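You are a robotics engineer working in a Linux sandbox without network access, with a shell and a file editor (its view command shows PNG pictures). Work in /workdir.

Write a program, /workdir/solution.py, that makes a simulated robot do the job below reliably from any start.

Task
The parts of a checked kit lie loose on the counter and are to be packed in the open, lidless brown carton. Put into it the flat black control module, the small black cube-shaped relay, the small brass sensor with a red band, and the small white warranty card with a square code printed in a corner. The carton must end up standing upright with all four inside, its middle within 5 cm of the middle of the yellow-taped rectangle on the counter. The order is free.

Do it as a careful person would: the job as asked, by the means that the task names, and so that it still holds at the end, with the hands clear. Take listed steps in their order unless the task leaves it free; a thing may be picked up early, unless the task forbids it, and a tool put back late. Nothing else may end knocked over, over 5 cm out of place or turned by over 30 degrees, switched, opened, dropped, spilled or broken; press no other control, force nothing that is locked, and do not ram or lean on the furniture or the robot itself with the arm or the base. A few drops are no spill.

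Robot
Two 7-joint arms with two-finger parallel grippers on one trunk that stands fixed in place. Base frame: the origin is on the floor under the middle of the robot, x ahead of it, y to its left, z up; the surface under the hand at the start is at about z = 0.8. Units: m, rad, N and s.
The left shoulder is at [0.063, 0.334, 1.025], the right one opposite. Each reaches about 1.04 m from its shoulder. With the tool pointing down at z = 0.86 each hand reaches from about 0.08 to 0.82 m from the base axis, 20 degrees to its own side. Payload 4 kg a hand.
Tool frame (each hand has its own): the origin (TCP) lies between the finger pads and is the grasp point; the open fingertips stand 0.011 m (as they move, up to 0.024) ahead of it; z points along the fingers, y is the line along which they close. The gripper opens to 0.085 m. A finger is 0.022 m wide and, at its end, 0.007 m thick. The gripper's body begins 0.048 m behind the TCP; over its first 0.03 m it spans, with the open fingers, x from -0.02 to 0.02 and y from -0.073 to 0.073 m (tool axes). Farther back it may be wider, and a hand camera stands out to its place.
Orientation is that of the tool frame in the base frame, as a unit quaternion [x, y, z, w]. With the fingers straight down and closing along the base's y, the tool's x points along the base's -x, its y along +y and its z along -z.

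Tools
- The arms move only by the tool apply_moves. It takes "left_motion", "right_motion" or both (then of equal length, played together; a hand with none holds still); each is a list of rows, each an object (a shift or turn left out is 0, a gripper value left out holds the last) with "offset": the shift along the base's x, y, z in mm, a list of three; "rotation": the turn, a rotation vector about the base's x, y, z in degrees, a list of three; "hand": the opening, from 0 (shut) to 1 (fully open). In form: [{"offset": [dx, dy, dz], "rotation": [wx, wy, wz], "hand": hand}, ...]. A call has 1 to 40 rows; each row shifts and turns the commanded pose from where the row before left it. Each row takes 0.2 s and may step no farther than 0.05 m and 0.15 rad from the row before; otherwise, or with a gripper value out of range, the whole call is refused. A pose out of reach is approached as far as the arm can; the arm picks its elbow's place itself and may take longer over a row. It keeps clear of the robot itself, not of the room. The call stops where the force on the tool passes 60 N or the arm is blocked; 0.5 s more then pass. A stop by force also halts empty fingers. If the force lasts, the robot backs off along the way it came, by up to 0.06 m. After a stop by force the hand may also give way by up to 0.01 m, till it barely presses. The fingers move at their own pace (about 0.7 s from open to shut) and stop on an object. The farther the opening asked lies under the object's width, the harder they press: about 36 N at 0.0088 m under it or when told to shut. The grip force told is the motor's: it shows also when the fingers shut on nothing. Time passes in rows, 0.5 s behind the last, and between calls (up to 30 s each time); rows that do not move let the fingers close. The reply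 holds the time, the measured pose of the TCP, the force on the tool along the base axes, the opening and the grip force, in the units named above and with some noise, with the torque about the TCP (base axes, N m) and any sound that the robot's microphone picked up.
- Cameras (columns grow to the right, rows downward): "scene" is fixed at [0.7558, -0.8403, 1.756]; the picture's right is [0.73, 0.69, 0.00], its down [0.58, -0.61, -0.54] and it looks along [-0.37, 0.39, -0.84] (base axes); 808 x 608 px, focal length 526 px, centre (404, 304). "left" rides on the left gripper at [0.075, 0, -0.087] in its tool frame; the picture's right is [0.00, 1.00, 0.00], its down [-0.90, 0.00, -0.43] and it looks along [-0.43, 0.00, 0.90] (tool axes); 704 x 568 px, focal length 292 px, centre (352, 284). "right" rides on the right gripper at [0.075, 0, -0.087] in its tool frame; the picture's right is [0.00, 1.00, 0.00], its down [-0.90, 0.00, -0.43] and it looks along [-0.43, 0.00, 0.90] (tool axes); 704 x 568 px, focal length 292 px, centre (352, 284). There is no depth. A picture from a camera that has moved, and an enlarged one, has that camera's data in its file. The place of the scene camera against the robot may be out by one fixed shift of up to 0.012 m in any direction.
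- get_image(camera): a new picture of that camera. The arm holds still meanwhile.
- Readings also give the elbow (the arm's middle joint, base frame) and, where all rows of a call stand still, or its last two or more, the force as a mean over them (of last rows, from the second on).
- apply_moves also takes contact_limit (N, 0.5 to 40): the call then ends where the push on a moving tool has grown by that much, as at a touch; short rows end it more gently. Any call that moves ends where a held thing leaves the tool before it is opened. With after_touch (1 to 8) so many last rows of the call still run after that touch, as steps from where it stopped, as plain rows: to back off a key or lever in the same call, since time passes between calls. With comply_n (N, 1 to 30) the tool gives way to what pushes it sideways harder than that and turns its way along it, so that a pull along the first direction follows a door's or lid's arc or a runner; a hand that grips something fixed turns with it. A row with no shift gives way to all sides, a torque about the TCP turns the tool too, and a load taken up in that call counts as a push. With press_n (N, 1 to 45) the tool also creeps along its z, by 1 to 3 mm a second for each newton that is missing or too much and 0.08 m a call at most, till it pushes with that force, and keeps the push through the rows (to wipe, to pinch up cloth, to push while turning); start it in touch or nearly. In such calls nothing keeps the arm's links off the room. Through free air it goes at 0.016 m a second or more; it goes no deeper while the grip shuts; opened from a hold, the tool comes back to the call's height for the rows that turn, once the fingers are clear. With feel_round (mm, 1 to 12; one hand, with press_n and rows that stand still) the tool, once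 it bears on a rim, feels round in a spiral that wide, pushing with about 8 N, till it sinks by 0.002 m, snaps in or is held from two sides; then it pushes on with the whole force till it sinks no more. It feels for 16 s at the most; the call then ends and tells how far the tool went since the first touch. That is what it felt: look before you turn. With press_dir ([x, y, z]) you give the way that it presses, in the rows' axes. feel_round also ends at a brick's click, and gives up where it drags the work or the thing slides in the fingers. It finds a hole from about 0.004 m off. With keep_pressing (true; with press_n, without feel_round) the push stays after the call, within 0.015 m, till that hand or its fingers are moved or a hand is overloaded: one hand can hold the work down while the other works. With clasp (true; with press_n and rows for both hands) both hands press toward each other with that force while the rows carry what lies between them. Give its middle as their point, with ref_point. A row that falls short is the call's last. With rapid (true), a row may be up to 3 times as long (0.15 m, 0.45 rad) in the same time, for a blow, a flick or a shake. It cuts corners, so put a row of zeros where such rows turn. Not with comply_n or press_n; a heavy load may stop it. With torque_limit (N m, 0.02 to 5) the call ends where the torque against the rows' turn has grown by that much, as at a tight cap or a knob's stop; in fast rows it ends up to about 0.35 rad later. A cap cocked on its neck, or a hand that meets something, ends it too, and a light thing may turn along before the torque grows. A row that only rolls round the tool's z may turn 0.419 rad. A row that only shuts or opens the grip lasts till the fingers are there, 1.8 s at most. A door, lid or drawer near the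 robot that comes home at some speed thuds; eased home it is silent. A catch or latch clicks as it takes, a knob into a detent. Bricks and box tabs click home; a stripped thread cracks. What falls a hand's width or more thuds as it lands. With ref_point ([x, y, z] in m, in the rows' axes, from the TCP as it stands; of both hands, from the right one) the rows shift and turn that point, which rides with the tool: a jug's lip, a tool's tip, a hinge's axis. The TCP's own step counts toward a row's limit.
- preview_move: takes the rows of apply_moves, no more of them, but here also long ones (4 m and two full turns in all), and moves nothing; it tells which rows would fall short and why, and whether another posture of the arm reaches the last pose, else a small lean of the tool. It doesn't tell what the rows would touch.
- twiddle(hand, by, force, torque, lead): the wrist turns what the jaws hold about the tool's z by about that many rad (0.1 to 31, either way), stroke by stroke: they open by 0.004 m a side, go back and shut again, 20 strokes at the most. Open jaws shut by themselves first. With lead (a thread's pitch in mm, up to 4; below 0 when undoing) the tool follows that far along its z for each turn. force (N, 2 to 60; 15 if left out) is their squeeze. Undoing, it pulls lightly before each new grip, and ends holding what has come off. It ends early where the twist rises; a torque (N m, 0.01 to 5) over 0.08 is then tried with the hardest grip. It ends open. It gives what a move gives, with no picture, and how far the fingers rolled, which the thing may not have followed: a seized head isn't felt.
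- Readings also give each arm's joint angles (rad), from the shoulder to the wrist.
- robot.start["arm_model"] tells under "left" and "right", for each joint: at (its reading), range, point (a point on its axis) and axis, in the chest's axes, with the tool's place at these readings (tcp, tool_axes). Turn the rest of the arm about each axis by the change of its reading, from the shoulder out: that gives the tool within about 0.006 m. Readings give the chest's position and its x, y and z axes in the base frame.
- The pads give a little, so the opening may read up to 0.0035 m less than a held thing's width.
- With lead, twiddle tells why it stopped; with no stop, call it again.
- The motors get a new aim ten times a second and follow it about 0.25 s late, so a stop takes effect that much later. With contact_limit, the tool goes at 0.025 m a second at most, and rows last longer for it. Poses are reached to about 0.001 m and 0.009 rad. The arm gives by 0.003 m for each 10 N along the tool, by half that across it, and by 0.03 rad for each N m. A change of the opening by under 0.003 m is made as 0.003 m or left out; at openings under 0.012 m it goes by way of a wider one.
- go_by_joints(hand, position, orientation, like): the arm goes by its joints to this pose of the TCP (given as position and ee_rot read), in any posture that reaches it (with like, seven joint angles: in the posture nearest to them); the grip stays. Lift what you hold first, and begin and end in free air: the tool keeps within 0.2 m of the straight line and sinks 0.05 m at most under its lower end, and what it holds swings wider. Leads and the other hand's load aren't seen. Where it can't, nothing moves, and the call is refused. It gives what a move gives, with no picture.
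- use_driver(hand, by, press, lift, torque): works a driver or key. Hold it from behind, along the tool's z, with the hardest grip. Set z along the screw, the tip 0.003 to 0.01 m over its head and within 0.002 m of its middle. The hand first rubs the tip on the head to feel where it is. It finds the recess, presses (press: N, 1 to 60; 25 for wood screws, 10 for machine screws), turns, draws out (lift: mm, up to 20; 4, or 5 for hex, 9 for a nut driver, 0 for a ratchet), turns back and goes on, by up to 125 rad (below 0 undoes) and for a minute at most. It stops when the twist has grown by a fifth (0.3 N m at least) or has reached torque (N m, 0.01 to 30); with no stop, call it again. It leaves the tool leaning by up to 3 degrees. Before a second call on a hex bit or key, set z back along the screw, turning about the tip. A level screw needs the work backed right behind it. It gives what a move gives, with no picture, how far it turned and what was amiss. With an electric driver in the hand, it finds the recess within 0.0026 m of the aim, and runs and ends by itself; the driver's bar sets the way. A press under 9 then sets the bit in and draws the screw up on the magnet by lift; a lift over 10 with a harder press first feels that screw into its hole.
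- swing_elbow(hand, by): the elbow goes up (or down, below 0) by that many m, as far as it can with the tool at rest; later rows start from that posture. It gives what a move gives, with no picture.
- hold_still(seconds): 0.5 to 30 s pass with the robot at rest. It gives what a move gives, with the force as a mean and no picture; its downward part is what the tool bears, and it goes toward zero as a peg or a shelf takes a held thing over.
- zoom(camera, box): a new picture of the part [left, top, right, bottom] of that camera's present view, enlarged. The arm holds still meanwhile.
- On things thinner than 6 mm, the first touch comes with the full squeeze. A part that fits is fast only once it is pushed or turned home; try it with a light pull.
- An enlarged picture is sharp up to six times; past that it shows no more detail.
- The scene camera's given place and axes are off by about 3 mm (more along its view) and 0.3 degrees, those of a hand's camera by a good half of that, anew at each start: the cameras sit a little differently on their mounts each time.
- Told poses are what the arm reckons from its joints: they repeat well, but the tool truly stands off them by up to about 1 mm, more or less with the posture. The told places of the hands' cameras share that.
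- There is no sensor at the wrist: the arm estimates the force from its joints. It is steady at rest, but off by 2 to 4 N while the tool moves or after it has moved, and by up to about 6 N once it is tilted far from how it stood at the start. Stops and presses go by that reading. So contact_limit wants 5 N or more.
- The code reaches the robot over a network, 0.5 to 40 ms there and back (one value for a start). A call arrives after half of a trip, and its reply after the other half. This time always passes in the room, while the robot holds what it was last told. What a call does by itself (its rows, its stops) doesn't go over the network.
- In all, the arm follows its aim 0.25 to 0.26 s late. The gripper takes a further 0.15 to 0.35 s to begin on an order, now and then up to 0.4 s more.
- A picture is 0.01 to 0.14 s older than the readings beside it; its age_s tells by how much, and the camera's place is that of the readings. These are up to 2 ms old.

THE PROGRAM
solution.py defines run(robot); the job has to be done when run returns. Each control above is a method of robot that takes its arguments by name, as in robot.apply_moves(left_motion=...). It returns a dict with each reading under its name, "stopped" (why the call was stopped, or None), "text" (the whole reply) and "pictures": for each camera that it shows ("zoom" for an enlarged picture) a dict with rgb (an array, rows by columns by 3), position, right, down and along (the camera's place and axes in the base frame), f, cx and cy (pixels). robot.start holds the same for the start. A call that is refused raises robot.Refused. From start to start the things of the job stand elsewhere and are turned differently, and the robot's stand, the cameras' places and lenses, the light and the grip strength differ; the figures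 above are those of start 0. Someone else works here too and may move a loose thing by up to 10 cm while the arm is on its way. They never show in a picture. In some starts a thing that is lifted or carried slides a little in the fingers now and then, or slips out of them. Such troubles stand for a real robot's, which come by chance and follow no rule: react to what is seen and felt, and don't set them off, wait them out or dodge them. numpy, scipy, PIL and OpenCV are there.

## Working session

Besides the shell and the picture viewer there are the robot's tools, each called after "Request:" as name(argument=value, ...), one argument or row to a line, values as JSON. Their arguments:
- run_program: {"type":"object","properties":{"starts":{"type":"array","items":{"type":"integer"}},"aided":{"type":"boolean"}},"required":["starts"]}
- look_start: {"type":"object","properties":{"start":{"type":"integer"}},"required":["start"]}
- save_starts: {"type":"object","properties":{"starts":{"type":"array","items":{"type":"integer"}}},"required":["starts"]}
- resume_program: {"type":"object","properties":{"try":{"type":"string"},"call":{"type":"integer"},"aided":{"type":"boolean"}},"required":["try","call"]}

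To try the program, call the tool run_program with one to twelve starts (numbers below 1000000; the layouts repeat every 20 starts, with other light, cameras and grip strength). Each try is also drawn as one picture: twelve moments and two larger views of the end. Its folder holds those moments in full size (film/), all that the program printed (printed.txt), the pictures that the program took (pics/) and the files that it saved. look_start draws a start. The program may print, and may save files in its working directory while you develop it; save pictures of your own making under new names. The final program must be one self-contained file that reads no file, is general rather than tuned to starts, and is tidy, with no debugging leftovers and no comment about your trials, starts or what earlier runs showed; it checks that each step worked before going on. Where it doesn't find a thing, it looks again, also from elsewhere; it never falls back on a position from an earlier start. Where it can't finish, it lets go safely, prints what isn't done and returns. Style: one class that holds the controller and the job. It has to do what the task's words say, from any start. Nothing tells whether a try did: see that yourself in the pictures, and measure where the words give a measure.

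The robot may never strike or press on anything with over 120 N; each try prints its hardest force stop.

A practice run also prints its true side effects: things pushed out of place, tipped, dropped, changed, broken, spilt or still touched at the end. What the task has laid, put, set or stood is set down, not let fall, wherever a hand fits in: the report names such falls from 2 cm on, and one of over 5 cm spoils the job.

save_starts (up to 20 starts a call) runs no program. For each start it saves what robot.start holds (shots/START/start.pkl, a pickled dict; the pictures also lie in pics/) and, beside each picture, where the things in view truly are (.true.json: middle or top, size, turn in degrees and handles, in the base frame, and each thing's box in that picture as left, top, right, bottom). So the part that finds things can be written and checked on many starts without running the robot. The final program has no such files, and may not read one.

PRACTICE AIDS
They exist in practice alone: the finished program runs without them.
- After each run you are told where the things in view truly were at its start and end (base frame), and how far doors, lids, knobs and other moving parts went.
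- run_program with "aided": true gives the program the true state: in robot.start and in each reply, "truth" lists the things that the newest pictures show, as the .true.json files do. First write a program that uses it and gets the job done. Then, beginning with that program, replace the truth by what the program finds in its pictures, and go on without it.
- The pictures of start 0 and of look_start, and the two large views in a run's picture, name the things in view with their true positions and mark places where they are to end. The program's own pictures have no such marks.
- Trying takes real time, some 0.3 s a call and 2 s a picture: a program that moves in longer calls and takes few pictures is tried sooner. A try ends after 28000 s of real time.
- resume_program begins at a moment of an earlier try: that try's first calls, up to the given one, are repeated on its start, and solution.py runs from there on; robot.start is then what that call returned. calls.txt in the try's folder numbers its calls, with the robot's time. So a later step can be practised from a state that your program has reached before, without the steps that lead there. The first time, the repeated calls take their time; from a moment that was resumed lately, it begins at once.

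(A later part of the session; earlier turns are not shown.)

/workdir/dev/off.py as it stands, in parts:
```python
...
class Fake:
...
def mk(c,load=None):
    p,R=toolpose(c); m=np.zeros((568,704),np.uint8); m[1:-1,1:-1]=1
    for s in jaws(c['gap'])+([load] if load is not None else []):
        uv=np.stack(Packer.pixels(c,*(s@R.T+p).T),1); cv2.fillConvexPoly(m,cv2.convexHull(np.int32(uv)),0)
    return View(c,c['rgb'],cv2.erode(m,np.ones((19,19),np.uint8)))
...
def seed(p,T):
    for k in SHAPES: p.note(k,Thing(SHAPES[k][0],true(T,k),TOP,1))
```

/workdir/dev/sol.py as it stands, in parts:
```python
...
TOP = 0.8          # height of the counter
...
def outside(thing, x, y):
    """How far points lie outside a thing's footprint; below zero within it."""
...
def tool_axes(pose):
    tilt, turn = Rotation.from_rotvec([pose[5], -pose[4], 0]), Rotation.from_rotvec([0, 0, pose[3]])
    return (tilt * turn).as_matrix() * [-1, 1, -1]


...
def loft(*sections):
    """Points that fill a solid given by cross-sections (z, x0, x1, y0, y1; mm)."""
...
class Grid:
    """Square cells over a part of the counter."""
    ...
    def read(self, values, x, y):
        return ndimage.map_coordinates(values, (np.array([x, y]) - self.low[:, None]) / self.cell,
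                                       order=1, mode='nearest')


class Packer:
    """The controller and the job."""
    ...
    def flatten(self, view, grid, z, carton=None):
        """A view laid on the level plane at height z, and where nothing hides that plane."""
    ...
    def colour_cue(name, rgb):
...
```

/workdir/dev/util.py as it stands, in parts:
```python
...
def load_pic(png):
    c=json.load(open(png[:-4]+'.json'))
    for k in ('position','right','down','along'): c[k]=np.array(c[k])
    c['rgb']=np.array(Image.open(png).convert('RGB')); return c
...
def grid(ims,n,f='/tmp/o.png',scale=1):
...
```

Request:
run_program(
  starts=[100,101,110,119],
  aided=true,
)

```text
start 100: the program ran to its end; ended at 321 s after 176 calls; force stops 0; side effects: none; picture: runs/006_start100/film.png
truly, at the start (base frame, m): control module M 4108 middle [0.313, -0.124, 0.813], turned -33.0 degrees; open carton middle [0.385, -0.428, 0.844], turned -178.0 degrees; relay middle [0.326, -0.304, 0.813], turned -95.0 degrees; temperature sensor middle [0.508, -0.586, 0.809], turned 94.0 degrees; warranty card middle [0.37, -0.63, 0.8], its own corners [[0.313, -0.6, 0.8], [0.36, -0.694, 0.8], [0.427, -0.66, 0.8], [0.38, -0.566, 0.8]], 100% lying open; packing area top [0.595, -0.61, 0.8], turned -90.0 degrees; right catch middle [0.598, 0.042, 0.844], turned to 0.0 degrees (shut 0.0, open 110.0); cable lug middle [0.575, -0.067, 0.812], turned 69.0 degrees; cable lug middle [0.56, -0.096, 0.811], turned -95.0 degrees; cable lug middle [0.561, -0.09, 0.808], turned -27.0 degrees; cable lug middle [0.572, -0.121, 0.815], turned 172.0 degrees; cable lug middle [0.601, -0.089, 0.815], turned 156.0 degrees; cable lug middle [0.586, -0.083,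 0.807], turned -44.0 degrees; cable lug middle [0.566, -0.098, 0.804], turned -139.0 degrees; cable lug middle [0.568, -0.111, 0.807], turned 96.0 degrees; cable lug middle [0.615, -0.107, 0.81], turned 58.0 degrees
truly, at the end (base frame, m): control module M 4108 middle [0.596, -0.638, 0.817], turned -1.0 degrees; open carton middle [0.595, -0.612, 0.844], turned -90.0 degrees; relay middle [0.568, -0.558, 0.817], turned 90.0 degrees; temperature sensor middle [0.62, -0.552, 0.813], turned -90.0 degrees; warranty card middle [0.628, -0.632, 0.839], its own corners [[0.598, -0.58, 0.861], [0.598, -0.685, 0.86], [0.657, -0.685, 0.814], [0.657, -0.58, 0.815]], 90% lying open; weighing tub middle [0.74, -0.55, 0.843], turned -90.0 degrees; organiser lid middle [0.502, 0.337, 0.884], turned to 147.0 degrees (shut 0.0, open 140.0); goods-in pad middle [0.595, -0.82, 0.804], turned 180.0 degrees; mailer tuck flap middle [0.725, -0.799, 0.838], turned to 0.5 degrees (shut -17.0, open 90.0); open organiser middle [0.36, 0.338, 0.821], turned -90.0 degrees; mailer tab middle [0.722, -0.82, 0.85], turned to 0.0 degrees (shut 0.0, open 150.0); right catch middle [0.274, 0.264, 0.83], turned to 110.0 degrees (shut 0.0, open 110.0); tub of nuts middle [0.85, -0.59, 0.843], turned -90.0 degrees; test button middle [0.824, -0.418, 0.855], slid to -0.0 (shut 0.0, open 0.003); marker pen middle [0.7, -0.32, 0.809], turned -85.0 degrees; tester power switch middle [0.819, -0.374, 0.867], turned to 0.0 degrees (shut 0.0, open 44.0)
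truly, parts that move: right catch turns from 0 (shut) to 110 (open) degrees: 0 at the start, 0 to 110 on the way, 110 at the end; organiser lid turns from 0 (shut) to 140 (open) degrees: 147 at the start, 147 to 147 on the way, 147 at the end; right catch turns from 0 (shut) to 110 (open) degrees: 110 at the start, 110 to 110 on the way, 110 at the end; left catch turns from 0 (shut) to 110 (open) degrees: 0 at the start, 0 to 0 on the way, 0 at the end; box lid turns from 0 (shut) to 125 (open) degrees: -0 at the start, -0 to -0 on the way, -0 at the end; organiser lid turns from 0 (shut) to 140 (open) degrees: -0 at the start, -0 to -0 on the way, -0 at the end; right catch turns from 0 (shut) to 110 (open) degrees: 0 at the start, 0 to 0 on the way, 0 at the end; organiser lid turns from 0 (shut) to 140 (open) degrees: 147 at the start, 147 to 147 on the way, 147 at the end
sensor': (0.813, 0)}
187.3 #33 == carry_carton [ 0.594 -0.61   1.569]
191.8 #34 confirm carton e(-0.3 -2.0 0.2) 0.81 shift [ 1.361 -1.014  0.136]
198.0 #34 take carton [ 0.377 -0.367  0.882  3.178  0.006  0.002] gap 0.0029 16.9
210.0 #34 STOP stopped in row 11 (right hand): the force on the tool changed by as much as was asked; the commanded pose now lies on the row's li err [ 0.001  0.     0.006  0.003 -0.     0.003] at [ 0.531 -0.61   0.883  4.714 -0.     0.003] gap 0.0029 F [0.4, 0.1, -1.7] 
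210.8 #34 release carton [ 0.531 -0.61   0.883  4.714 -0.     0.003] gap 0.0029 [0.38, -0.428, 0.844]
217.5 #34 TRUTH carton moved [ 0.215 -0.184  0.   ]
219.1 #36 fit carton 0 v2 b0.800 e(0.6 -0.3 0.0) 0.97
219.1 #36 fit sensor 0 v2 b0.804 e(-0.6 -0.4 -0.4) 0.79
219.1 #36 fit relay 0 v2 b0.804 e(0.4 -0.7 0.6) 0.83
219.1 #36 fit module 0 v2 b0.804 e(-0.3 -0.5 0.2) 0.89
219.1 #36 packed ['module', 'relay', 'sensor'] {'module': (0.817, 0), 'relay': (0.817, 0), 'sensor': (0.813, 0)}
219.1 #36 == pack_card
226.6 #39 fit card 0 v3 b0.800 e(362.7 113.8 -13.3) 0.49
251.6 #49 fit card 0 v10 b0.800 e(-0.9 0.7 0.2) 0.80
260.4 #52 fit card 0 v3 b0.800 e(0.6 0.3 0.2) 0.92
265.0 #53 confirm card e(0.0 0.4 -1.0) 0.62 shift [ -0.546   0.049 -19.957]
270.2 #53 STOP stopped in row 9 (right hand): the force on the tool changed by as much as was asked; the commanded pose now lies on the row's lin err [ 0.    -0.001  0.009 -0.002 -0.004  0.001] at [ 0.384 -0.623  0.822  3.606 -0.004  0.001] gap 0.0512 F [-0.4, -0.2, -0.3] 
276.6 #53 STOP None err [-0.002  0.001 -0.004 -0.     0.     0.   ] at [ 0.261 -0.629  0.827  3.148  0.002 -0.002] gap 0.0512 F [0.2, -0.5, -1.0] [-0.559, 0.508, 0.576, 2.119, -0.463, 0.635, 1.461]
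278.5 #53 TRUTH card moved [-0.123  0.     0.   ]
281.9 #56 fit card 0 v3 b0.800 e(0.8 -0.1 0.3) 0.69
294.5 #56 take card [ 0.211 -0.629  0.8    1.567  1.57  -0.005] gap 0.0016 21.9
302.7 #57 confirm carton e(-4.4 -1.1 0.6) 0.68 shift [-5.025 -0.863  9.934]
311.1 #57 release card [ 0.594 -0.632  0.89   1.585  0.548  0.008] gap 0.0016 [0.615, -0.633, 0.952]
320.6 #59 fit carton 0 v2 b0.800 e(0.9 -0.4 -0.0) 0.97
320.6 #59 fit sensor 0 v2 b0.804 e(-0.3 -0.5 -0.3) 0.79
320.6 #59 fit relay 0 v2 b0.804 e(0.2 -0.9 2.2) 0.81
320.6 #59 fit module 0 v2 b0.804 e(-44.9 -0.1 0.6) 0.51
320.6 #59 packed ['card', 'module', 'relay', 'sensor'] {'module': (0.817, 0), 'card': (0.839, None), 'relay': (0.817, 0), 'sensor': (0.813, 0)}
All four are in the carton, and it stands in the rectangle.

start 101: the program ran to its end; ended at 268 s after 149 calls; force stops 0; side effects: none; picture: runs/006_start101/film.png
truly, at the start (base frame, m): control module M 4108 middle [0.344, -0.153, 0.813], turned -170.0 degrees; open carton middle [0.524, -0.247, 0.844], turned -84.0 degrees; relay middle [0.662, -0.337, 0.813], turned -125.0 degrees; temperature sensor middle [0.722, -0.53, 0.809], turned -20.0 degrees; warranty card middle [0.42, -0.58, 0.8], its own corners [[0.363, -0.55, 0.8], [0.41, -0.644, 0.8], [0.477, -0.61, 0.8], [0.43, -0.516, 0.8]], 100% lying open; packing area top [0.645, -0.56, 0.8], turned -90.0 degrees; cable lug middle [0.61, -0.046, 0.811], turned -95.0 degrees; cable lug middle [0.611, -0.04, 0.808], turned -27.0 degrees; cable lug middle [0.622, -0.072, 0.815], turned 172.0 degrees; cable lug middle [0.625, -0.017, 0.812], turned 69.0 degrees; cable lug middle [0.618, -0.061, 0.807], turned 96.0 degrees; cable lug middle [0.616, -0.048, 0.804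], turned -139.0 degrees; cable lug middle [0.629, -0.064, 0.807], turned 95.0 degrees; cable lug middle [0.636, -0.033, 0.807], turned -44.0 degrees; cable lug middle [0.639, -0.071, 0.811], turned 127.0 degrees; right catch middle [0.648, 0.092, 0.844], turned to 0.0 degrees (shut 0.0, open 110.0)
truly, at the end (base frame, m): control module M 4108 middle [0.65, -0.588, 0.817], turned 180.0 degrees; open carton middle [0.645, -0.561, 0.844], turned -90.0 degrees; relay middle [0.619, -0.511, 0.817], turned -91.0 degrees; temperature sensor middle [0.67, -0.499, 0.813], turned 84.0 degrees; warranty card middle [0.668, -0.578, 0.83], its own corners [[0.632, -0.525, 0.829], [0.63, -0.63, 0.83], [0.704, -0.631, 0.83], [0.707, -0.527, 0.829]], 100% lying open; packing area top [0.645, -0.56, 0.8], turned -90.0 degrees; weighing tub middle [0.79, -0.5, 0.843], turned -90.0 degrees; organiser lid middle [0.552, 0.387, 0.884], turned to 147.0 degrees (shut 0.0, open 140.0); goods-in pad middle [0.645, -0.77, 0.804], turned 180.0 degrees; right catch middle [0.324, 0.314, 0.83], turned to 110.0 degrees (shut 0.0, open 110.0); mailer tuck flap middle [0.775, -0.749, 0.838], turned to 0.5 degrees (shut -17.0, open 90.0); mailer tab middle [0.772, -0.77, 0.85], turned to 0.0 degrees (shut 0.0, open 150.0); open organiser middle [0.41, 0.388, 0.821], turned -90.0 degrees; tub of nuts middle [0.9, -0.54, 0.843], turned -90.0 degrees; marker pen middle [0.75, -0.27, 0.809], turned -85.0 degrees; left catch middle [0.326, 0.464, 0.83], turned to 110.0 degrees (shut 0.0, open 110.0)
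truly, parts that move: right catch turns from 0 (shut) to 110 (open) degrees: 0 at the start, 0 to 110 on the way, 110 at the end; organiser lid turns from 0 (shut) to 140 (open) degrees: 147 at the start, -0 to 147 on the way, 147 at the end; right catch turns from 0 (shut) to 110 (open) degrees: 110 at the start, 110 to 110 on the way, 110 at the end; left catch turns from 0 (shut) to 110 (open) degrees: 110 at the start, 110 to 110 on the way, 110 at the end; left catch turns from 0 (shut) to 110 (open) degrees: 0 at the start, 0 to 0 on the way, 0 at the end; right catch turns from 0 (shut) to 110 (open) degrees: 0 at the start, 0 to 0 on the way, 0 at the end; box lid turns from 0 (shut) to 125 (open) degrees: -0 at the start, -0 to -0 on the way, -0 at the end; mailer tab turns from 0 (shut) to 150 (open) degrees: 0 at the start, 0 to 0 on the way, 0 at the end
17, 0), 'sensor': (0.813, 0), 'module': (0.817, 0)}
170.7 #33 == carry_carton [ 0.645 -0.561  1.569]
175.1 #34 confirm carton e(0.3 0.1 -0.1) 0.77 shift [-0.367  0.318  7.386]
181.2 #34 take carton [ 0.462 -0.255  0.882  1.681  0.    -0.   ] gap 0.0031 17.3
192.4 #34 STOP stopped in row 11 (right hand): the force on the tool changed by as much as was asked; the commanded pose now lies on the row's li err [ 0.     0.     0.006 -0.004  0.003 -0.   ] at [ 0.582 -0.56   0.883  1.565  0.003 -0.   ] gap 0.0029 F [0.8, -0.7, 2.3] 
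193.1 #34 release carton [ 0.582 -0.561  0.883  1.565  0.003 -0.   ] gap 0.0029 [0.524, -0.249, 0.844]
199.8 #34 TRUTH carton moved [ 0.121 -0.312  0.   ]
201.3 #36 fit carton 0 v2 b0.800 e(1.5 -0.6 -0.0) 0.97
201.3 #36 fit sensor 0 v2 b0.804 e(1.1 -0.7 0.3) 0.84
201.3 #36 fit relay 0 v2 b0.804 e(0.9 -1.1 0.3) 0.78
201.3 #36 fit module 0 v2 b0.804 e(0.3 -0.6 -0.4) 0.86
201.3 #36 packed ['module', 'relay', 'sensor'] {'relay': (0.817, 0), 'sensor': (0.813, 0), 'module': (0.817, 0)}
201.3 #36 == pack_card
207.3 #39 fit card 0 v3 b0.800 e(0.6 -1.0 0.2) 0.97
212.0 #40 confirm card e(0.2 -1.5 0.1) 0.79 shift [-0.454 -0.508 -1.946]
217.0 #40 STOP stopped in row 8 (right hand): the force on the tool changed by as much as was asked; the commanded pose now lies on the row's lin err [0.    0.    0.009 0.001 0.    0.   ] at [ 0.434 -0.574  0.822  3.61   0.     0.   ] gap 0.0516 F [2.2, 1.5, 4.2] 
225.2 #40 TRUTH card moved [-0.121  0.001  0.   ]
228.4 #43 fit card 0 v3 b0.800 e(0.3 -1.3 0.1) 0.91
241.4 #43 take card [ 0.263 -0.581  0.8    1.575  1.578  0.002] gap 0.0017 21.8
250.7 #44 confirm carton e(-4.6 0.3 0.5) 0.67 shift [-6.078  0.931  9.027]
258.7 #44 release card [ 0.643 -0.581  0.891  1.58   0.547  0.002] gap 0.0017 [0.666, -0.581, 0.953]
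268.1 #46 fit carton 0 v2 b0.800 e(1.0 -0.7 -0.0) 0.97
268.1 #46 fit sensor 0 v2 b0.804 e(1.1 -0.9 0.4) 0.82
268.1 #46 fit relay 0 v2 b0.804 e(0.9 -1.3 0.3) 0.81
268.1 #46 fit module 0 v2 b0.804 e(34.9 97.0 -1.0) 0.41
268.1 #46 fit module alt v2 b0.804 e(-34.2 -0.4 89.4) 0.43
268.1 #46 fit module alt v2 b0.804 e(-26.9 3.0 89.6) 0.49
268.1 #46 fit module 0 v2 b0.830 e(-17.3 10.1 89.7) 0.39
268.1 #46 fit module alt v2 b0.830 e(-25.7 -8.1 86.9) 0.41
268.1 #46 fit module alt v2 b0.830 e(-21.9 -17.6 88.0) 0.39
268.1 #46 packed ['card', 'module', 'relay', 'sensor'] {'module': (0.817, 0), 'card': (0.83, None), 'relay': (0.817, 0), 'sensor': (0.813, 0)}
All four are in the carton, and it stands in the rectangle.

start 110: the program ran to its end; ended at 275 s after 150 calls; force stops 0; side effects: none; picture: runs/006_start110/film.png
truly, at the start (base frame, m): control module M 4108 middle [0.329, -0.133, 0.813], turned 139.0 degrees; open carton middle [0.348, -0.473, 0.844], turned 16.0 degrees; relay middle [0.504, -0.49, 0.813], turned 94.0 degrees; temperature sensor middle [0.423, -0.602, 0.809], turned 50.0 degrees; warranty card middle [0.37, -0.63, 0.8], its own corners [[0.313, -0.6, 0.8], [0.36, -0.694, 0.8], [0.427, -0.66, 0.8], [0.38, -0.566, 0.8]], 100% lying open; packing area top [0.595, -0.61, 0.8], turned -90.0 degrees; cable lug middle [0.56, -0.096, 0.811], turned -95.0 degrees; cable lug middle [0.561, -0.09, 0.808], turned -27.0 degrees; cable lug middle [0.575, -0.067, 0.812], turned 69.0 degrees; right catch middle [0.598, 0.042, 0.844], turned to 0.0 degrees (shut 0.0, open 110.0); cable lug middle [0.572, -0.121, 0.815], turned 172.0 degrees; cable lug middle [0.568, -0.111, 0.807], turned 96.0 degrees; cable lug middle [0.566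, -0.098, 0.804], turned -139.0 degrees; cable lug middle [0.586, -0.083, 0.807], turned -44.0 degrees; cable lug middle [0.579, -0.114, 0.807], turned 95.0 degrees; cable lug middle [0.589, -0.121, 0.811], turned 127.0 degrees
truly, at the end (base frame, m): control module M 4108 middle [0.603, -0.637, 0.817], turned -180.0 degrees; open carton middle [0.595, -0.611, 0.844], turned 90.0 degrees; relay middle [0.567, -0.56, 0.817], turned 90.0 degrees; temperature sensor middle [0.627, -0.553, 0.813], turned 90.0 degrees; warranty card middle [0.618, -0.63, 0.83], its own corners [[0.579, -0.579, 0.829], [0.582, -0.684, 0.83], [0.657, -0.682, 0.83], [0.654, -0.577, 0.83]], 100% lying open; packing area top [0.595, -0.61, 0.8], turned -90.0 degrees; weighing tub middle [0.74, -0.55, 0.843], turned -90.0 degrees; organiser lid middle [0.502, 0.337, 0.884], turned to 147.0 degrees (shut 0.0, open 140.0); goods-in pad middle [0.595, -0.82, 0.804], turned 180.0 degrees; mailer tuck flap middle [0.725, -0.799, 0.838], turned to 0.5 degrees (shut -17.0, open 90.0); open organiser middle [0.36, 0.338, 0.821], turned -90.0 degrees; mailer tab middle [0.722, -0.82, 0.85], turned to 0.0 degrees (shut 0.0, open 150.0); right catch middle [0.274, 0.264, 0.83], turned to 110.0 degrees (shut 0.0, open 110.0); tub of nuts middle [0.85, -0.59, 0.843], turned -90.0 degrees; marker pen middle [0.7, -0.32, 0.809], turned -85.0 degrees; test button middle [0.824, -0.418, 0.855], slid to -0.0 (shut 0.0, open 0.003)
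truly, parts that move: right catch turns from 0 (shut) to 110 (open) degrees: 0 at the start, 0 to 110 on the way, 110 at the end; organiser lid turns from 0 (shut) to 140 (open) degrees: 147 at the start, 147 to 147 on the way, 147 at the end; right catch turns from 0 (shut) to 110 (open) degrees: 110 at the start, 110 to 110 on the way, 110 at the end; left catch turns from 0 (shut) to 110 (open) degrees: 110 at the start, 110 to 110 on the way, 110 at the end; left catch turns from 0 (shut) to 110 (open) degrees: 0 at the start, 0 to 0 on the way, 0 at the end; calculator point key slides from 0 (shut) to 2 (open) mm: -0 at the start, -0 to -0 on the way, -0 at the end; organiser lid turns from 0 (shut) to 140 (open) degrees: -0 at the start, -0 to -0 on the way, -0 at the end; calculator double zero key slides from 0 (shut) to 2 (open) mm: -0 at the start, -0 to -0 on the way, -0 at the end
177.1 #33 fit carton 0 v2 b0.800 e(-0.7 -0.6 -0.2) 0.96
177.1 #33 fit sensor 0 v2 b0.804 e(-0.8 -1.2 -1.2) 0.78
177.1 #33 fit relay 0 v2 b0.804 e(-0.6 -1.5 0.6) 0.86
177.1 #33 fit module 0 v2 b0.804 e(-0.7 -0.5 -0.4) 0.89
177.1 #33 packed ['module', 'relay', 'sensor'] {'sensor': (0.813, 0), 'module': (0.817, 0), 'relay': (0.817, 0)}
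177.1 #33 == carry_carton [ 0.595 -0.61   1.57 ]
181.6 #34 confirm carton e(0.2 1.3 0.3) 0.79 shift [0.931 1.833 8.057]
187.9 #34 take carton [ 0.325 -0.413  0.883  0.281 -0.002  0.002] gap 0.0027 20.1
199.2 #34 STOP stopped in row 11 (right hand): the force on the tool changed by as much as was asked; the commanded pose now lies on the row's li err [ 0.     0.     0.007  0.004  0.    -0.   ] at [ 0.531 -0.61   0.883  1.574  0.    -0.   ] gap 0.0027 F [-0.1, -1.9, -1.8] 
199.9 #34 release carton [ 0.531 -0.611  0.883  1.574  0.    -0.   ] gap 0.0027 [0.342, -0.475, 0.844]
206.8 #34 TRUTH carton moved [ 0.253 -0.136  0.   ]
208.3 #36 fit carton 0 v2 b0.800 e(-0.3 -0.8 0.1) 0.96
208.3 #36 fit sensor 0 v2 b0.804 e(-0.3 -0.9 -0.5) 0.82
208.3 #36 fit relay 0 v2 b0.804 e(0.6 -1.1 0.0) 0.84
208.3 #36 fit module 0 v2 b0.804 e(-0.4 -1.0 0.4) 0.87
208.3 #36 packed ['module', 'relay', 'sensor'] {'sensor': (0.813, 0), 'module': (0.817, 0), 'relay': (0.817, 0)}
208.3 #36 == pack_card
214.5 #39 fit card 0 v3 b0.800 e(-0.3 -0.7 0.2) 0.96
219.4 #40 confirm card e(-0.0 -0.8 -0.2) 0.74 shift [ 0.246 -0.088 -7.072]
224.5 #40 STOP stopped in row 8 (right hand): the force on the tool changed by as much as was asked; the commanded pose now lies on the row's lin err [0.    0.    0.009 0.003 0.    0.   ] at [ 0.384 -0.624  0.822  3.612  0.     0.   ] gap 0.0512 F [-1.2, -2.1, 0.6] 
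232.9 #40 TRUTH card moved [-0.121  0.001  0.   ]
236.3 #43 fit card 0 v3 b0.800 e(-0.4 -1.3 0.6) 0.77
249.2 #43 take card [ 0.213 -0.631  0.8    1.569  1.574 -0.005] gap 0.0017 24.9
257.8 #44 confirm carton e(-6.1 -0.1 0.9) 0.67 shift [-5.787  0.746 14.048]
265.6 #44 release card [ 0.592 -0.631  0.889  1.587  0.551  0.006] gap 0.0017 [0.614, -0.632, 0.951]
275.2 #46 fit carton 0 v2 b0.800 e(-0.1 -0.6 0.1) 0.96
275.2 #46 fit sensor 0 v2 b0.804 e(-0.2 -0.8 -0.5) 0.82
275.2 #46 fit relay 0 v2 b0.804 e(1.1 -0.6 -0.5) 0.80
275.2 #46 fit module 0 v2 b0.804 e(29.9 94.1 -0.4) 0.44
275.2 #46 packed ['card', 'module', 'relay', 'sensor'] {'card': (0.83, None), 'sensor': (0.813, 0), 'relay': (0.817, 0), 'module': (0.817, 0)}
All four are in the carton, and it stands in the rectangle.

start 119: the program ran to its end; ended at 299 s after 164 calls; force stops 0; side effects: none; picture: runs/006_start119/film.png
truly, at the start (base frame, m): control module M 4108 middle [0.585, -0.054, 0.813], turned -79.0 degrees; open carton middle [0.508, -0.389, 0.844], turned 88.0 degrees; relay middle [0.554, -0.561, 0.813], turned -63.0 degrees; temperature sensor middle [0.759, -0.592, 0.809], turned 108.0 degrees; warranty card middle [0.47, -0.68, 0.8], its own corners [[0.413, -0.65, 0.8], [0.46, -0.744, 0.8], [0.527, -0.71, 0.8], [0.48, -0.616, 0.8]], 100% lying open; packing area top [0.695, -0.66, 0.8], turned -90.0 degrees; right catch middle [0.698, -0.008, 0.844], turned to 0.0 degrees (shut 0.0, open 110.0); right catch middle [0.374, 0.214, 0.83], turned to 110.0 degrees (shut 0.0, open 110.0); left catch middle [0.677, 0.141, 0.844], turned to 0.0 degrees (shut 0.0, open 110.0); organiser lid middle [0.602, 0.287, 0.884], turned to 147.0 degrees (shut 0.0, open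 140.0); cable lug middle [0.675, -0.117, 0.812], turned 69.0 degrees; cable lug middle [0.66, -0.146, 0.811], turned -95.0 degrees; cable lug middle [0.661, -0.14, 0.808], turned -27.0 degrees
truly, at the end (base frame, m): control module M 4108 middle [0.694, -0.675, 0.817], turned -179.0 degrees; open carton middle [0.693, -0.66, 0.844], turned 90.0 degrees; relay middle [0.663, -0.602, 0.817], turned -90.0 degrees; temperature sensor middle [0.715, -0.596, 0.813], turned 93.0 degrees; warranty card middle [0.716, -0.679, 0.83], its own corners [[0.679, -0.627, 0.83], [0.679, -0.732, 0.83], [0.754, -0.732, 0.83], [0.754, -0.627, 0.83]], 99% lying open; packing area top [0.695, -0.66, 0.8], turned -90.0 degrees; weighing tub middle [0.84, -0.6, 0.843], turned -90.0 degrees; goods-in pad middle [0.695, -0.87, 0.804], turned 180.0 degrees; left catch middle [0.376, 0.364, 0.83], turned to 110.0 degrees (shut 0.0, open 110.0); right catch middle [0.374, 0.214, 0.83], turned to 110.0 degrees (shut 0.0, open 110.0); organiser lid middle [0.602, 0.287, 0.884], turned to 147.0 degrees (shut 0.0, open 140.0); mailer tuck flap middle [0.825, -0.849, 0.838], turned to 0.5 degrees (shut -17.0, open 90.0); open organiser middle [0.46, 0.288, 0.821], turned -90.0 degrees; mailer tab middle [0.822, -0.87, 0.85], turned to 0.0 degrees (shut 0.0, open 150.0); tub of nuts middle [0.95, -0.64, 0.843], turned -90.0 degrees; marker pen middle [0.8, -0.37, 0.809], turned -85.0 degrees
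truly, parts that move: right catch turns from 0 (shut) to 110 (open) degrees: 0 at the start, 0 to 0 on the way, 0 at the end; right catch turns from 0 (shut) to 110 (open) degrees: 110 at the start, 110 to 110 on the way, 110 at the end; left catch turns from 0 (shut) to 110 (open) degrees: 0 at the start, 0 to 110 on the way, 110 at the end; organiser lid turns from 0 (shut) to 140 (open) degrees: 147 at the start, -0 to 147 on the way, 147 at the end; left catch turns from 0 (shut) to 110 (open) degrees: 110 at the start, 110 to 110 on the way, 110 at the end; right catch turns from 0 (shut) to 110 (open) degrees: 110 at the start, 0 to 110 on the way, 110 at the end; box lid turns from 0 (shut) to 125 (open) degrees: -0 at the start, -0 to -0 on the way, -0 at the end; left catch turns from 0 (shut) to 110 (open) degrees: 0 at the start, 0 to 0 on the way, 0 at the end
(-1.0 0.4 -0.5) 0.86
202.2 #39 packed ['module', 'relay', 'sensor'] {'relay': (0.817, 0), 'module': (0.817, 0), 'sensor': (0.813, 0)}
202.2 #39 == carry_carton [ 0.693 -0.66   1.569]
206.6 #40 confirm carton e(-0.9 -0.5 -0.0) 0.78 shift [-0.797 -1.229 -0.   ]
212.9 #40 take carton [ 0.443 -0.393  0.883  1.531  0.     0.003] gap 0.0032 26.3
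224.1 #40 STOP stopped in row 10 (right hand): the force on the tool changed by as much as was asked; the commanded pose now lies on the row's li err [-0.    -0.     0.006  0.003  0.001  0.001] at [ 0.629 -0.66   0.883  1.572  0.001  0.001] gap 0.0029 F [1.6, 1.8, -0.5] 
224.8 #40 release carton [ 0.629 -0.661  0.882  1.571  0.001  0.001] gap 0.0029 [0.507, -0.395, 0.844]
231.5 #40 TRUTH carton moved [ 0.186 -0.265  0.   ]
233.1 #42 fit carton 0 v2 b0.800 e(-0.9 0.3 -0.5) 0.94
233.1 #42 fit sensor 0 v2 b0.804 e(-1.0 -0.3 -1.1) 0.84
233.1 #42 fit relay 0 v2 b0.804 e(-0.3 -0.4 -2.3) 0.79
233.1 #42 fit module 0 v2 b0.804 e(-1.1 -0.0 -0.4) 0.82
233.1 #42 packed ['module', 'relay', 'sensor'] {'relay': (0.817, 0), 'module': (0.817, 0), 'sensor': (0.813, 0)}
233.1 #42 == pack_card
239.0 #45 fit card 0 v3 b0.800 e(-0.8 0.6 -0.6) 0.98
243.6 #46 confirm card e(-0.8 0.9 -0.5) 0.76 shift [0.003 0.293 0.936]
249.0 #46 STOP stopped in row 9 (right hand): the force on the tool changed by as much as was asked; the commanded pose now lies on the row's lin err [-0.001 -0.     0.009  0.002 -0.004 -0.001] at [ 0.482 -0.673  0.821  3.598 -0.004 -0.001] gap 0.0511 F [1.3, 1.9, 1.0] 
255.1 #46 STOP None err [-0.002  0.001 -0.006  0.002 -0.006 -0.004] at [ 0.362 -0.679  0.826  3.136  0.002 -0.008] gap 0.0511 F [2.2, 2.9, 0.4] [-0.469, 0.679, 0.592, 1.787, -0.496, 0.82, 1.295]
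257.1 #46 TRUTH card moved [-0.122  0.     0.   ]
260.3 #49 fit card 0 v3 b0.800 e(-0.5 0.5 -0.3) 0.87
273.0 #49 take card [ 0.311 -0.678  0.8    1.569  1.565 -0.003] gap 0.0016 31.9
281.3 #50 confirm carton e(-3.6 -0.1 0.8) 0.68 shift [-2.745 -0.376 22.258]
289.9 #50 release card [ 0.692 -0.679  0.891  1.584  0.55   0.009] gap 0.0016 [0.712, -0.68, 0.952]
299.4 #52 fit carton 0 v2 b0.800 e(-1.0 0.4 -0.5) 0.94
299.4 #52 fit sensor 0 v2 b0.804 e(-0.8 -0.2 -0.5) 0.83
299.4 #52 fit relay 0 v2 b0.804 e(0.3 -0.2 -0.2) 0.81
299.4 #52 fit module 0 v2 b0.804 e(37.9 83.3 -1.3) 0.43
299.4 #52 packed ['card', 'module', 'relay', 'sensor'] {'relay': (0.817, 0), 'card': (0.83, None), 'module': (0.817, 0), 'sensor': (0.813, 0)}
All four are in the carton, and it stands in the rectangle.
```

```bash
cd /workdir; head -52 runs/006_start100/printed.txt | cut -c1-170 | grep -v 'STOP stopped in row.*force on'; echo ------; head -60 runs/006_start119/printed.txt | cut -c1-200| grep -v 'STOP stopped in row.*force on'
```

```text
  0.0 #0 == prepare
 26.7 #10 fit carton 0 v10 b0.800 e(-1.3 1.4 0.2) 0.92
 26.7 #10 fit tape 0 v10 b0.800 e(-1.3 1.2 -0.1) 0.94
 37.0 #11 confirm tape e(-0.9 1.9 -0.1) 0.95 shift [0.412 0.687 0.   ]
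 43.4 #12 confirm tape e(-1.1 -1.4 -0.1) 0.89 shift [ 0.189 -2.627  0.   ]
 43.4 #12 calibrated [1.657 0.112 0.   ]
 43.4 #12 fit rule 0 v10 b0.800 [ 0.252 -0.615 -0.001] 0.92
 43.4 #12 fit sensor 0 v10 b0.800 e(0.3 -0.1 0.4) 0.68
 43.4 #12 fit relay 0 v10 b0.800 e(-1.1 -1.1 1.1) 0.72
 43.4 #12 fit module 0 v10 b0.800 e(-1.9 -0.8 0.3) 0.82
 43.4 #12 fit card 0 v10 b0.800 e(-1.5 0.1 0.2) 0.84
 43.4 #12 fit tub 0 v10 b0.800 [ 0.74  -0.551  0.04 ] 0.89
 43.4 #12 == pack_part sensor
 58.4 #15 fit sensor 0 v3 b0.800 e(0.6 -0.3 -1.2) 0.81
 63.7 #16 confirm sensor e(-2.1 -0.8 0.2) 0.70 shift [-2.705 -0.449 24.546]
 67.6 #16 take sensor [ 0.509 -0.586  0.827  3.186 -0.006 -0.002] gap 0.0208 21.4
 74.3 #17 confirm carton e(0.2 1.9 -0.3) 0.73 shift [ 1.596  2.232 -7.747]
 83.8 #17 release sensor [ 0.434 -0.45   0.832  4.744  0.35   0.017] gap 0.0208 [0.441, -0.454, 0.944]
 94.6 #17 TRUTH carton moved [-0.005  0.     0.   ]
 96.1 #19 fit carton 0 v2 b0.800 e(-1.8 -1.1 0.1) 0.95
 96.1 #19 fit sensor 0 v2 b0.804 e(-2.7 -1.0 -1.4) 0.78
 96.1 #19 fit module alt v2 b0.830 e(28.0 -313.4 -56.7) 0.44
 96.1 #19 packed ['sensor'] {'sensor': (0.813, 0)}
 96.1 #19 == pack_part relay
104.3 #22 fit relay 0 v3 b0.800 e(-0.2 -2.0 -1.2) 0.78
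109.7 #23 confirm relay e(-0.6 -2.2 1.2) 0.83 shift [-0.323 -0.194 41.429]
113.9 #23 take relay [ 0.321 -0.302  0.829  3.029 -0.016 -0.17 ] gap 0.0282 21.6
121.1 #24 confirm carton e(0.7 -0.0 0.1) 0.68 shift [2.5   1.067 0.345]
130.6 #24 release relay [ 0.424 -0.403  0.835  4.747  0.352  0.009] gap 0.0282 [0.426, -0.399, 0.947]
142.9 #26 fit carton 0 v2 b0.800 e(-1.8 -1.0 0.1) 0.95
142.9 #26 fit sensor 0 v2 b0.804 e(-2.8 -0.7 -1.4) 0.75
142.9 #26 fit relay 0 v2 b0.804 e(-2.4 -1.5 0.7) 0.85
142.9 #26 fit module alt v2 b0.830 e(26.7 -313.7 -56.7) 0.44
142.9 #26 packed ['relay', 'sensor'] {'relay': (0.817, 0), 'sensor': (0.813, 0)}
142.9 #26 == pack_part module
153.1 #29 fit module 0 v3 b0.800 e(0.0 -1.0 0.3) 0.85
161.0 #30 confirm module e(-0.8 -1.9 0.3) 0.85 shift [-0.78  -0.975  0.   ]
165.2 #30 take module [ 0.312 -0.126  0.819  2.572  0.002  0.006] gap 0.0701 22.1
171.2 #31 confirm carton e(-1.0 -1.6 -0.7) 0.72 shift [  0.789  -0.597 -14.245]
180.4 #31 release module [ 0.356 -0.43   0.831  1.596 -0.26  -0.005] gap 0.0701 [0.354, -0.43, 0.954]
187.3 #33 fit carton 0 v2 b0.800 e(-1.7 -1.0 0.2) 0.95
187.3 #33 fit sensor 0 v2 b0.804 e(-2.6 -0.6 -1.8) 0.76
187.3 #33 fit relay 0 v2 b0.804 e(-2.6 -1.4 0.0) 0.86
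187.3 #33 fit module 0 v2 b0.804 e(-2.7 -0.9 0.5) 0.92
187.3 #33 packed ['card', 'module', 'relay', 'sensor'] {'module': (0.817, 0), 'card': (0.8, None), 'relay': (0.817, 0), 'sensor': (0.813, 0)}
187.3 #33 == carry_carton [ 0.594 -0.61   1.569]
191.8 #34 confirm carton e(-0.3 -2.0 0.2) 0.81 shift [ 1.361 -1.014  0.136]
198.0 #34 take carton [ 0.377 -0.367  0.882  3.178  0.006  0.002] gap 0.0029 16.9
------
  0.0 #0 == prepare
 26.9 #10 fit carton 0 v10 b0.800 e(-3.1 2.1 0.6) 0.87
 26.9 #10 fit tape 0 v10 b0.800 e(-5.0 2.5 -0.1) 0.98
 38.4 #11 confirm tape e(-4.0 2.7 -0.1) 0.99 shift [1.033 0.232 0.   ]
 45.1 #12 confirm tape e(1.7 -2.6 -0.3) 0.82 shift [ 6.739 -5.104 -3.028]
 45.1 #12 calibrated [ 2.668 -2.853  0.   ]
 45.1 #12 fit rule 0 v10 b0.800 [ 0.352 -0.663 -0.002] 0.95
 45.1 #12 fit sensor 0 v10 b0.800 e(-0.3 -0.3 -3.6) 0.77
 45.1 #12 fit relay 0 v10 b0.800 e(-1.3 0.2 0.4) 0.67
 45.1 #12 fit module 0 v10 b0.800 e(-0.7 -0.0 -0.6) 0.78
 45.1 #12 fit card 0 v10 b0.800 e(-1.0 0.6 0.2) 0.91
 45.1 #12 fit tub 0 v10 b0.800 [ 0.836 -0.6   -0.179] 0.85
 45.1 #12 == pack_part sensor
 60.0 #15 fit sensor 0 v3 b0.800 e(-0.6 0.5 -3.3) 0.82
 65.2 #16 confirm sensor e(-1.3 1.0 -2.0) 0.82 shift [-0.669  0.498 22.145]
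 68.9 #16 take sensor [ 0.757 -0.59   0.829  3.393  0.169  0.04 ] gap 0.0212 31.6
 74.6 #17 confirm carton e(-0.5 0.7 0.1) 0.68 shift [-0.272  1.199 -9.091]
 84.0 #17 release sensor [ 0.531 -0.34   0.833  3.109  0.179  0.339] gap 0.0212 [0.531, -0.334, 0.942]
 89.8 #17 TRUTH carton moved [-0.001 -0.006  0.   ]
 91.1 #19 fit carton 0 v2 b0.800 e(-0.3 0.5 -0.0) 0.98
 91.1 #19 fit sensor 0 v2 b0.804 e(-0.2 0.3 -0.6) 0.81
 91.1 #19 packed ['sensor'] {'sensor': (0.813, 0)}
 91.1 #19 == pack_part relay
 98.2 #22 fit relay 0 v3 b0.800 e(-0.9 1.0 -0.4) 0.81
103.9 #22 TRUTH relay moved [0.057 0.006 0.   ]
103.9 #23 confirm relay e(-57.5 3.0 -2.7) 0.11 shift [  0.402   7.951 -75.   ]
Setback: the relay is no longer where it was.
108.2 #23 TRUTH relay moved [0.008 0.001 0.   ]
109.5 #25 fit carton 0 v2 b0.800 e(-0.3 0.5 -0.0) 0.98
109.5 #25 fit sensor 0 v2 b0.804 e(-0.0 0.3 -0.8) 0.81
109.5 #25 packed ['sensor'] {'sensor': (0.813, 0)}
109.5 #25 == pack_part module
116.5 #28 fit module 0 v3 b0.800 e(-0.5 -0.3 -0.6) 0.83
124.5 #29 confirm module e(-1.5 0.6 -0.6) 0.86 shift [-0.997  0.835 -0.   ]
128.7 #29 take module [ 0.584 -0.053  0.819  4.897  0.001  0.004] gap 0.07 31.7
135.1 #30 confirm carton e(1.7 0.3 0.3) 0.76 shift [ 2.031 -0.192  5.349]
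144.6 #30 release module [ 0.509 -0.41   0.823  3.12   0.004 -0.004] gap 0.07 [0.504, -0.41, 0.954]
152.0 #32 fit carton 0 v2 b0.800 e(-0.3 0.3 -0.0) 0.97
152.0 #32 fit sensor 0 v2 b0.804 e(0.0 0.2 -0.5) 0.83
152.0 #32 fit relay 0 v2 b0.804 e(-75.3 163.4 -27.8) 0.45
152.0 #32 fit relay 0 v2 b0.830 e(-77.5 132.2 -26.2) 0.46
152.0 #32 fit module 0 v2 b0.804 e(-1.0 0.1 -0.5) 0.85
152.0 #32 packed ['module', 'sensor'] {'module': (0.817, 0), 'sensor': (0.813, 0)}
152.0 #32 == pack_part relay
158.5 #35 fit relay 0 v3 b0.800 e(-1.1 0.4 0.9) 0.78
164.1 #36 confirm relay e(0.2 1.2 -0.5) 0.78 shift [  1.351   0.8   -24.967]
168.3 #36 take relay [ 0.616 -0.554  0.826  3.612  0.     0.   ] gap 0.0281 31.6
180.8 #37 confirm carton e(-0.1 1.2 0.0) 0.78 shift [0.12  0.897 0.51 ]
195.4 #37 release relay [ 0.477 -0.341  0.833  3.107  0.009  0.263] gap 0.0281 [0.479, -0.338, 0.947]
202.2 #39 fit carton 0 v2 b0.800 e(-0.1 0.7 -0.0) 0.97
202.2 #39 fit sensor 0 v2 b0.804 e(-0.1 -0.4 -0.5) 0.83
202.2 #39 fit relay 0 v2 b0.804 e(-0.7 0.5 0.1) 0.90
202.2 #39 fit module 0 v2 b0.804 e(-1.0 0.4 -0.5) 0.86
202.2 #39 packed ['module', 'relay', 'sensor'] {'relay': (0.817, 0), 'module': (0.817, 0), 'sensor': (0.813, 0)}
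202.2 #39 == carry_carton [ 0.693 -0.66   1.569]
206.6 #40 confirm carton e(-0.9 -0.5 -0.0) 0.78 shift [-0.797 -1.229 -0.   ]
212.9 #40 take carton [ 0.443 -0.393  0.883  1.531  0.     0.003] gap 0.0032 26.3
```

View /workdir/runs/006_start100/film.png

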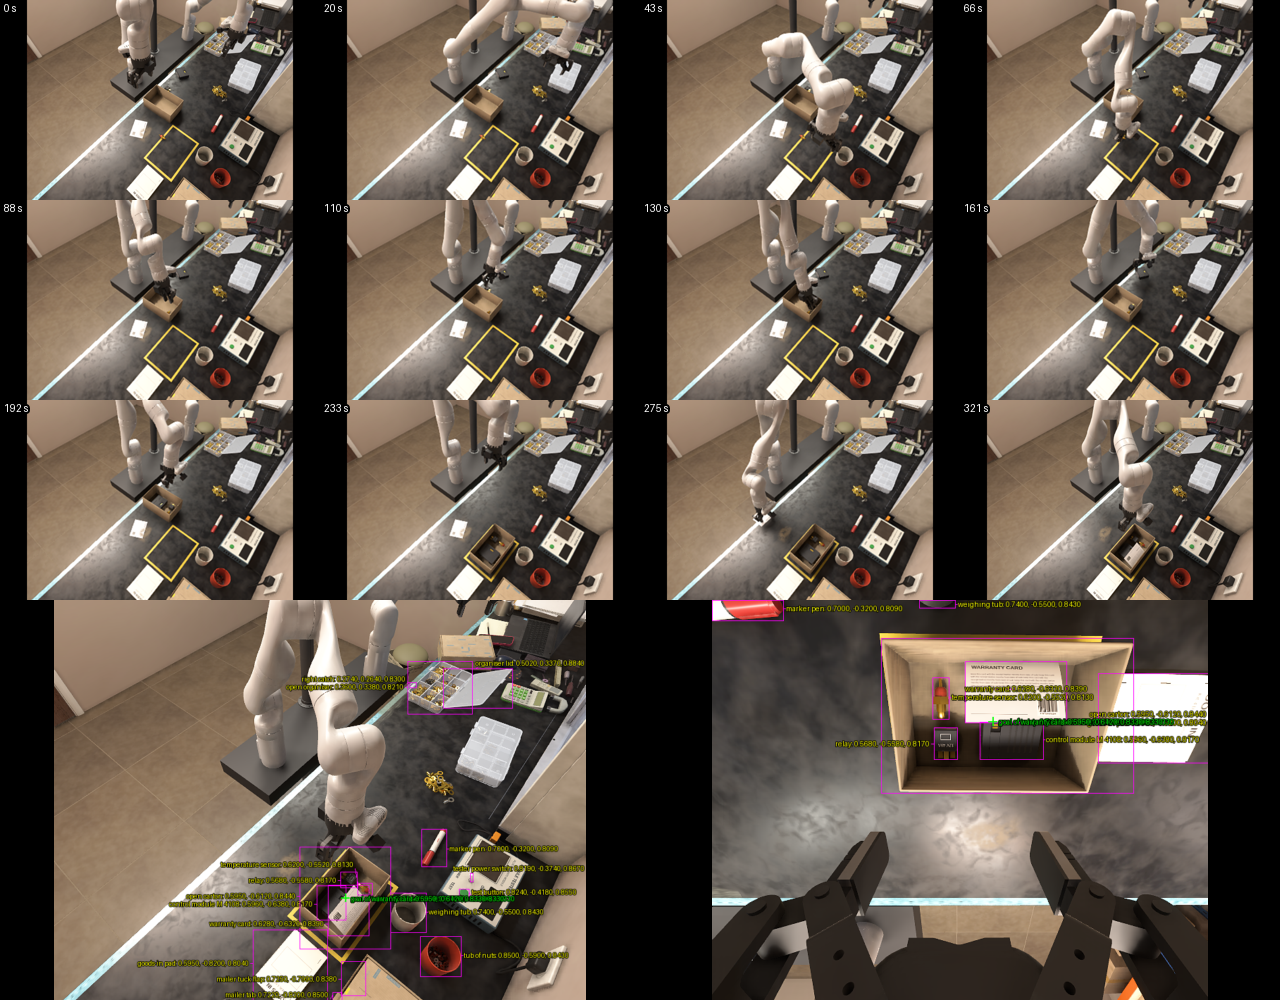

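```bash
cd /workdir; cat >> dev/off.py <<'E'
def run_views(d):
    log=json.load(open(d+'/log.json')); fs=sorted(f for f in glob.glob(d+'/pics/*.png') if '/000_' not in f); out=[]
    for l,f in zip(log,fs):
        c=load_pic(f); c.update(l); c['file']=f; c['position']=c['position']+tool_axes(l['pose'])@np.array(l['shift']); out.append(c)
    return out
def mkv(c):
    ld=None
    if c.get('load'):
        ld={'module':loft((-6,-44,44,-35,35),(20,-44,44,-35,35)),'relay':loft((-6,-20,20,-14,14),(22,-20,20,-14,14)),'sensor':loft((4,-24,24,-11,11),(22,-24,24,-11,11)),'card':loft((0,-52,52,-1,1),(74,-52,52,-1,1))}.get(c['load'])
    return mk(c,ld)
E
cat > /tmp/a.py <<'E'
exec(open('/workdir/dev/off.py').read())
R=run_views('runs/006_start100'); ims=[R[i]['rgb'] for i in (31,32,57,52,56,30)]
grid(ims,3,scale=0.7)
for d in sorted(glob.glob('runs/006*')):
    R=run_views(d); s=d[9:]
    for i,c in enumerate(R):
        if c['tag'].endswith('inspect'):
            p=Packer(Fake()); p.counter_colour=np.float32(c['colour']); seed(p,c['truth']); ca=p.things['carton']; g=Grid(ca.place[:2]-0.12,ca.place[:2]+0.12,0.002)
            rgb,cl=p.flatten(mkv(c),g,TOP+0.04,ca); s+=' %d:%.2f'%(i,(p.colour_cue('paper',rgb)*cl*(outside(ca,g.x,g.y)<-0.004)).sum()*4e-6/0.007875)
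    print(s)
E
python3 /tmp/a.py
```

```text
start100 17:0.02 18:0.02 24:0.03 25:0.03 31:0.16 32:0.52 34:0.01 35:0.03 57:0.78 58:0.78
start101 17:0.05 18:0.04 24:0.07 25:0.06 31:0.02 32:0.02 34:0.00 35:0.00 44:0.94 45:0.94
start110 17:0.02 18:0.00 24:0.03 25:0.02 31:0.05 32:0.11 34:0.01 35:0.01 44:0.96 45:0.96
start119 17:0.00 18:0.00 23:0.00 24:0.00 30:0.00 31:0.02 37:0.00 38:0.00 40:0.00 41:0.00 50:0.93 51:0.92
```

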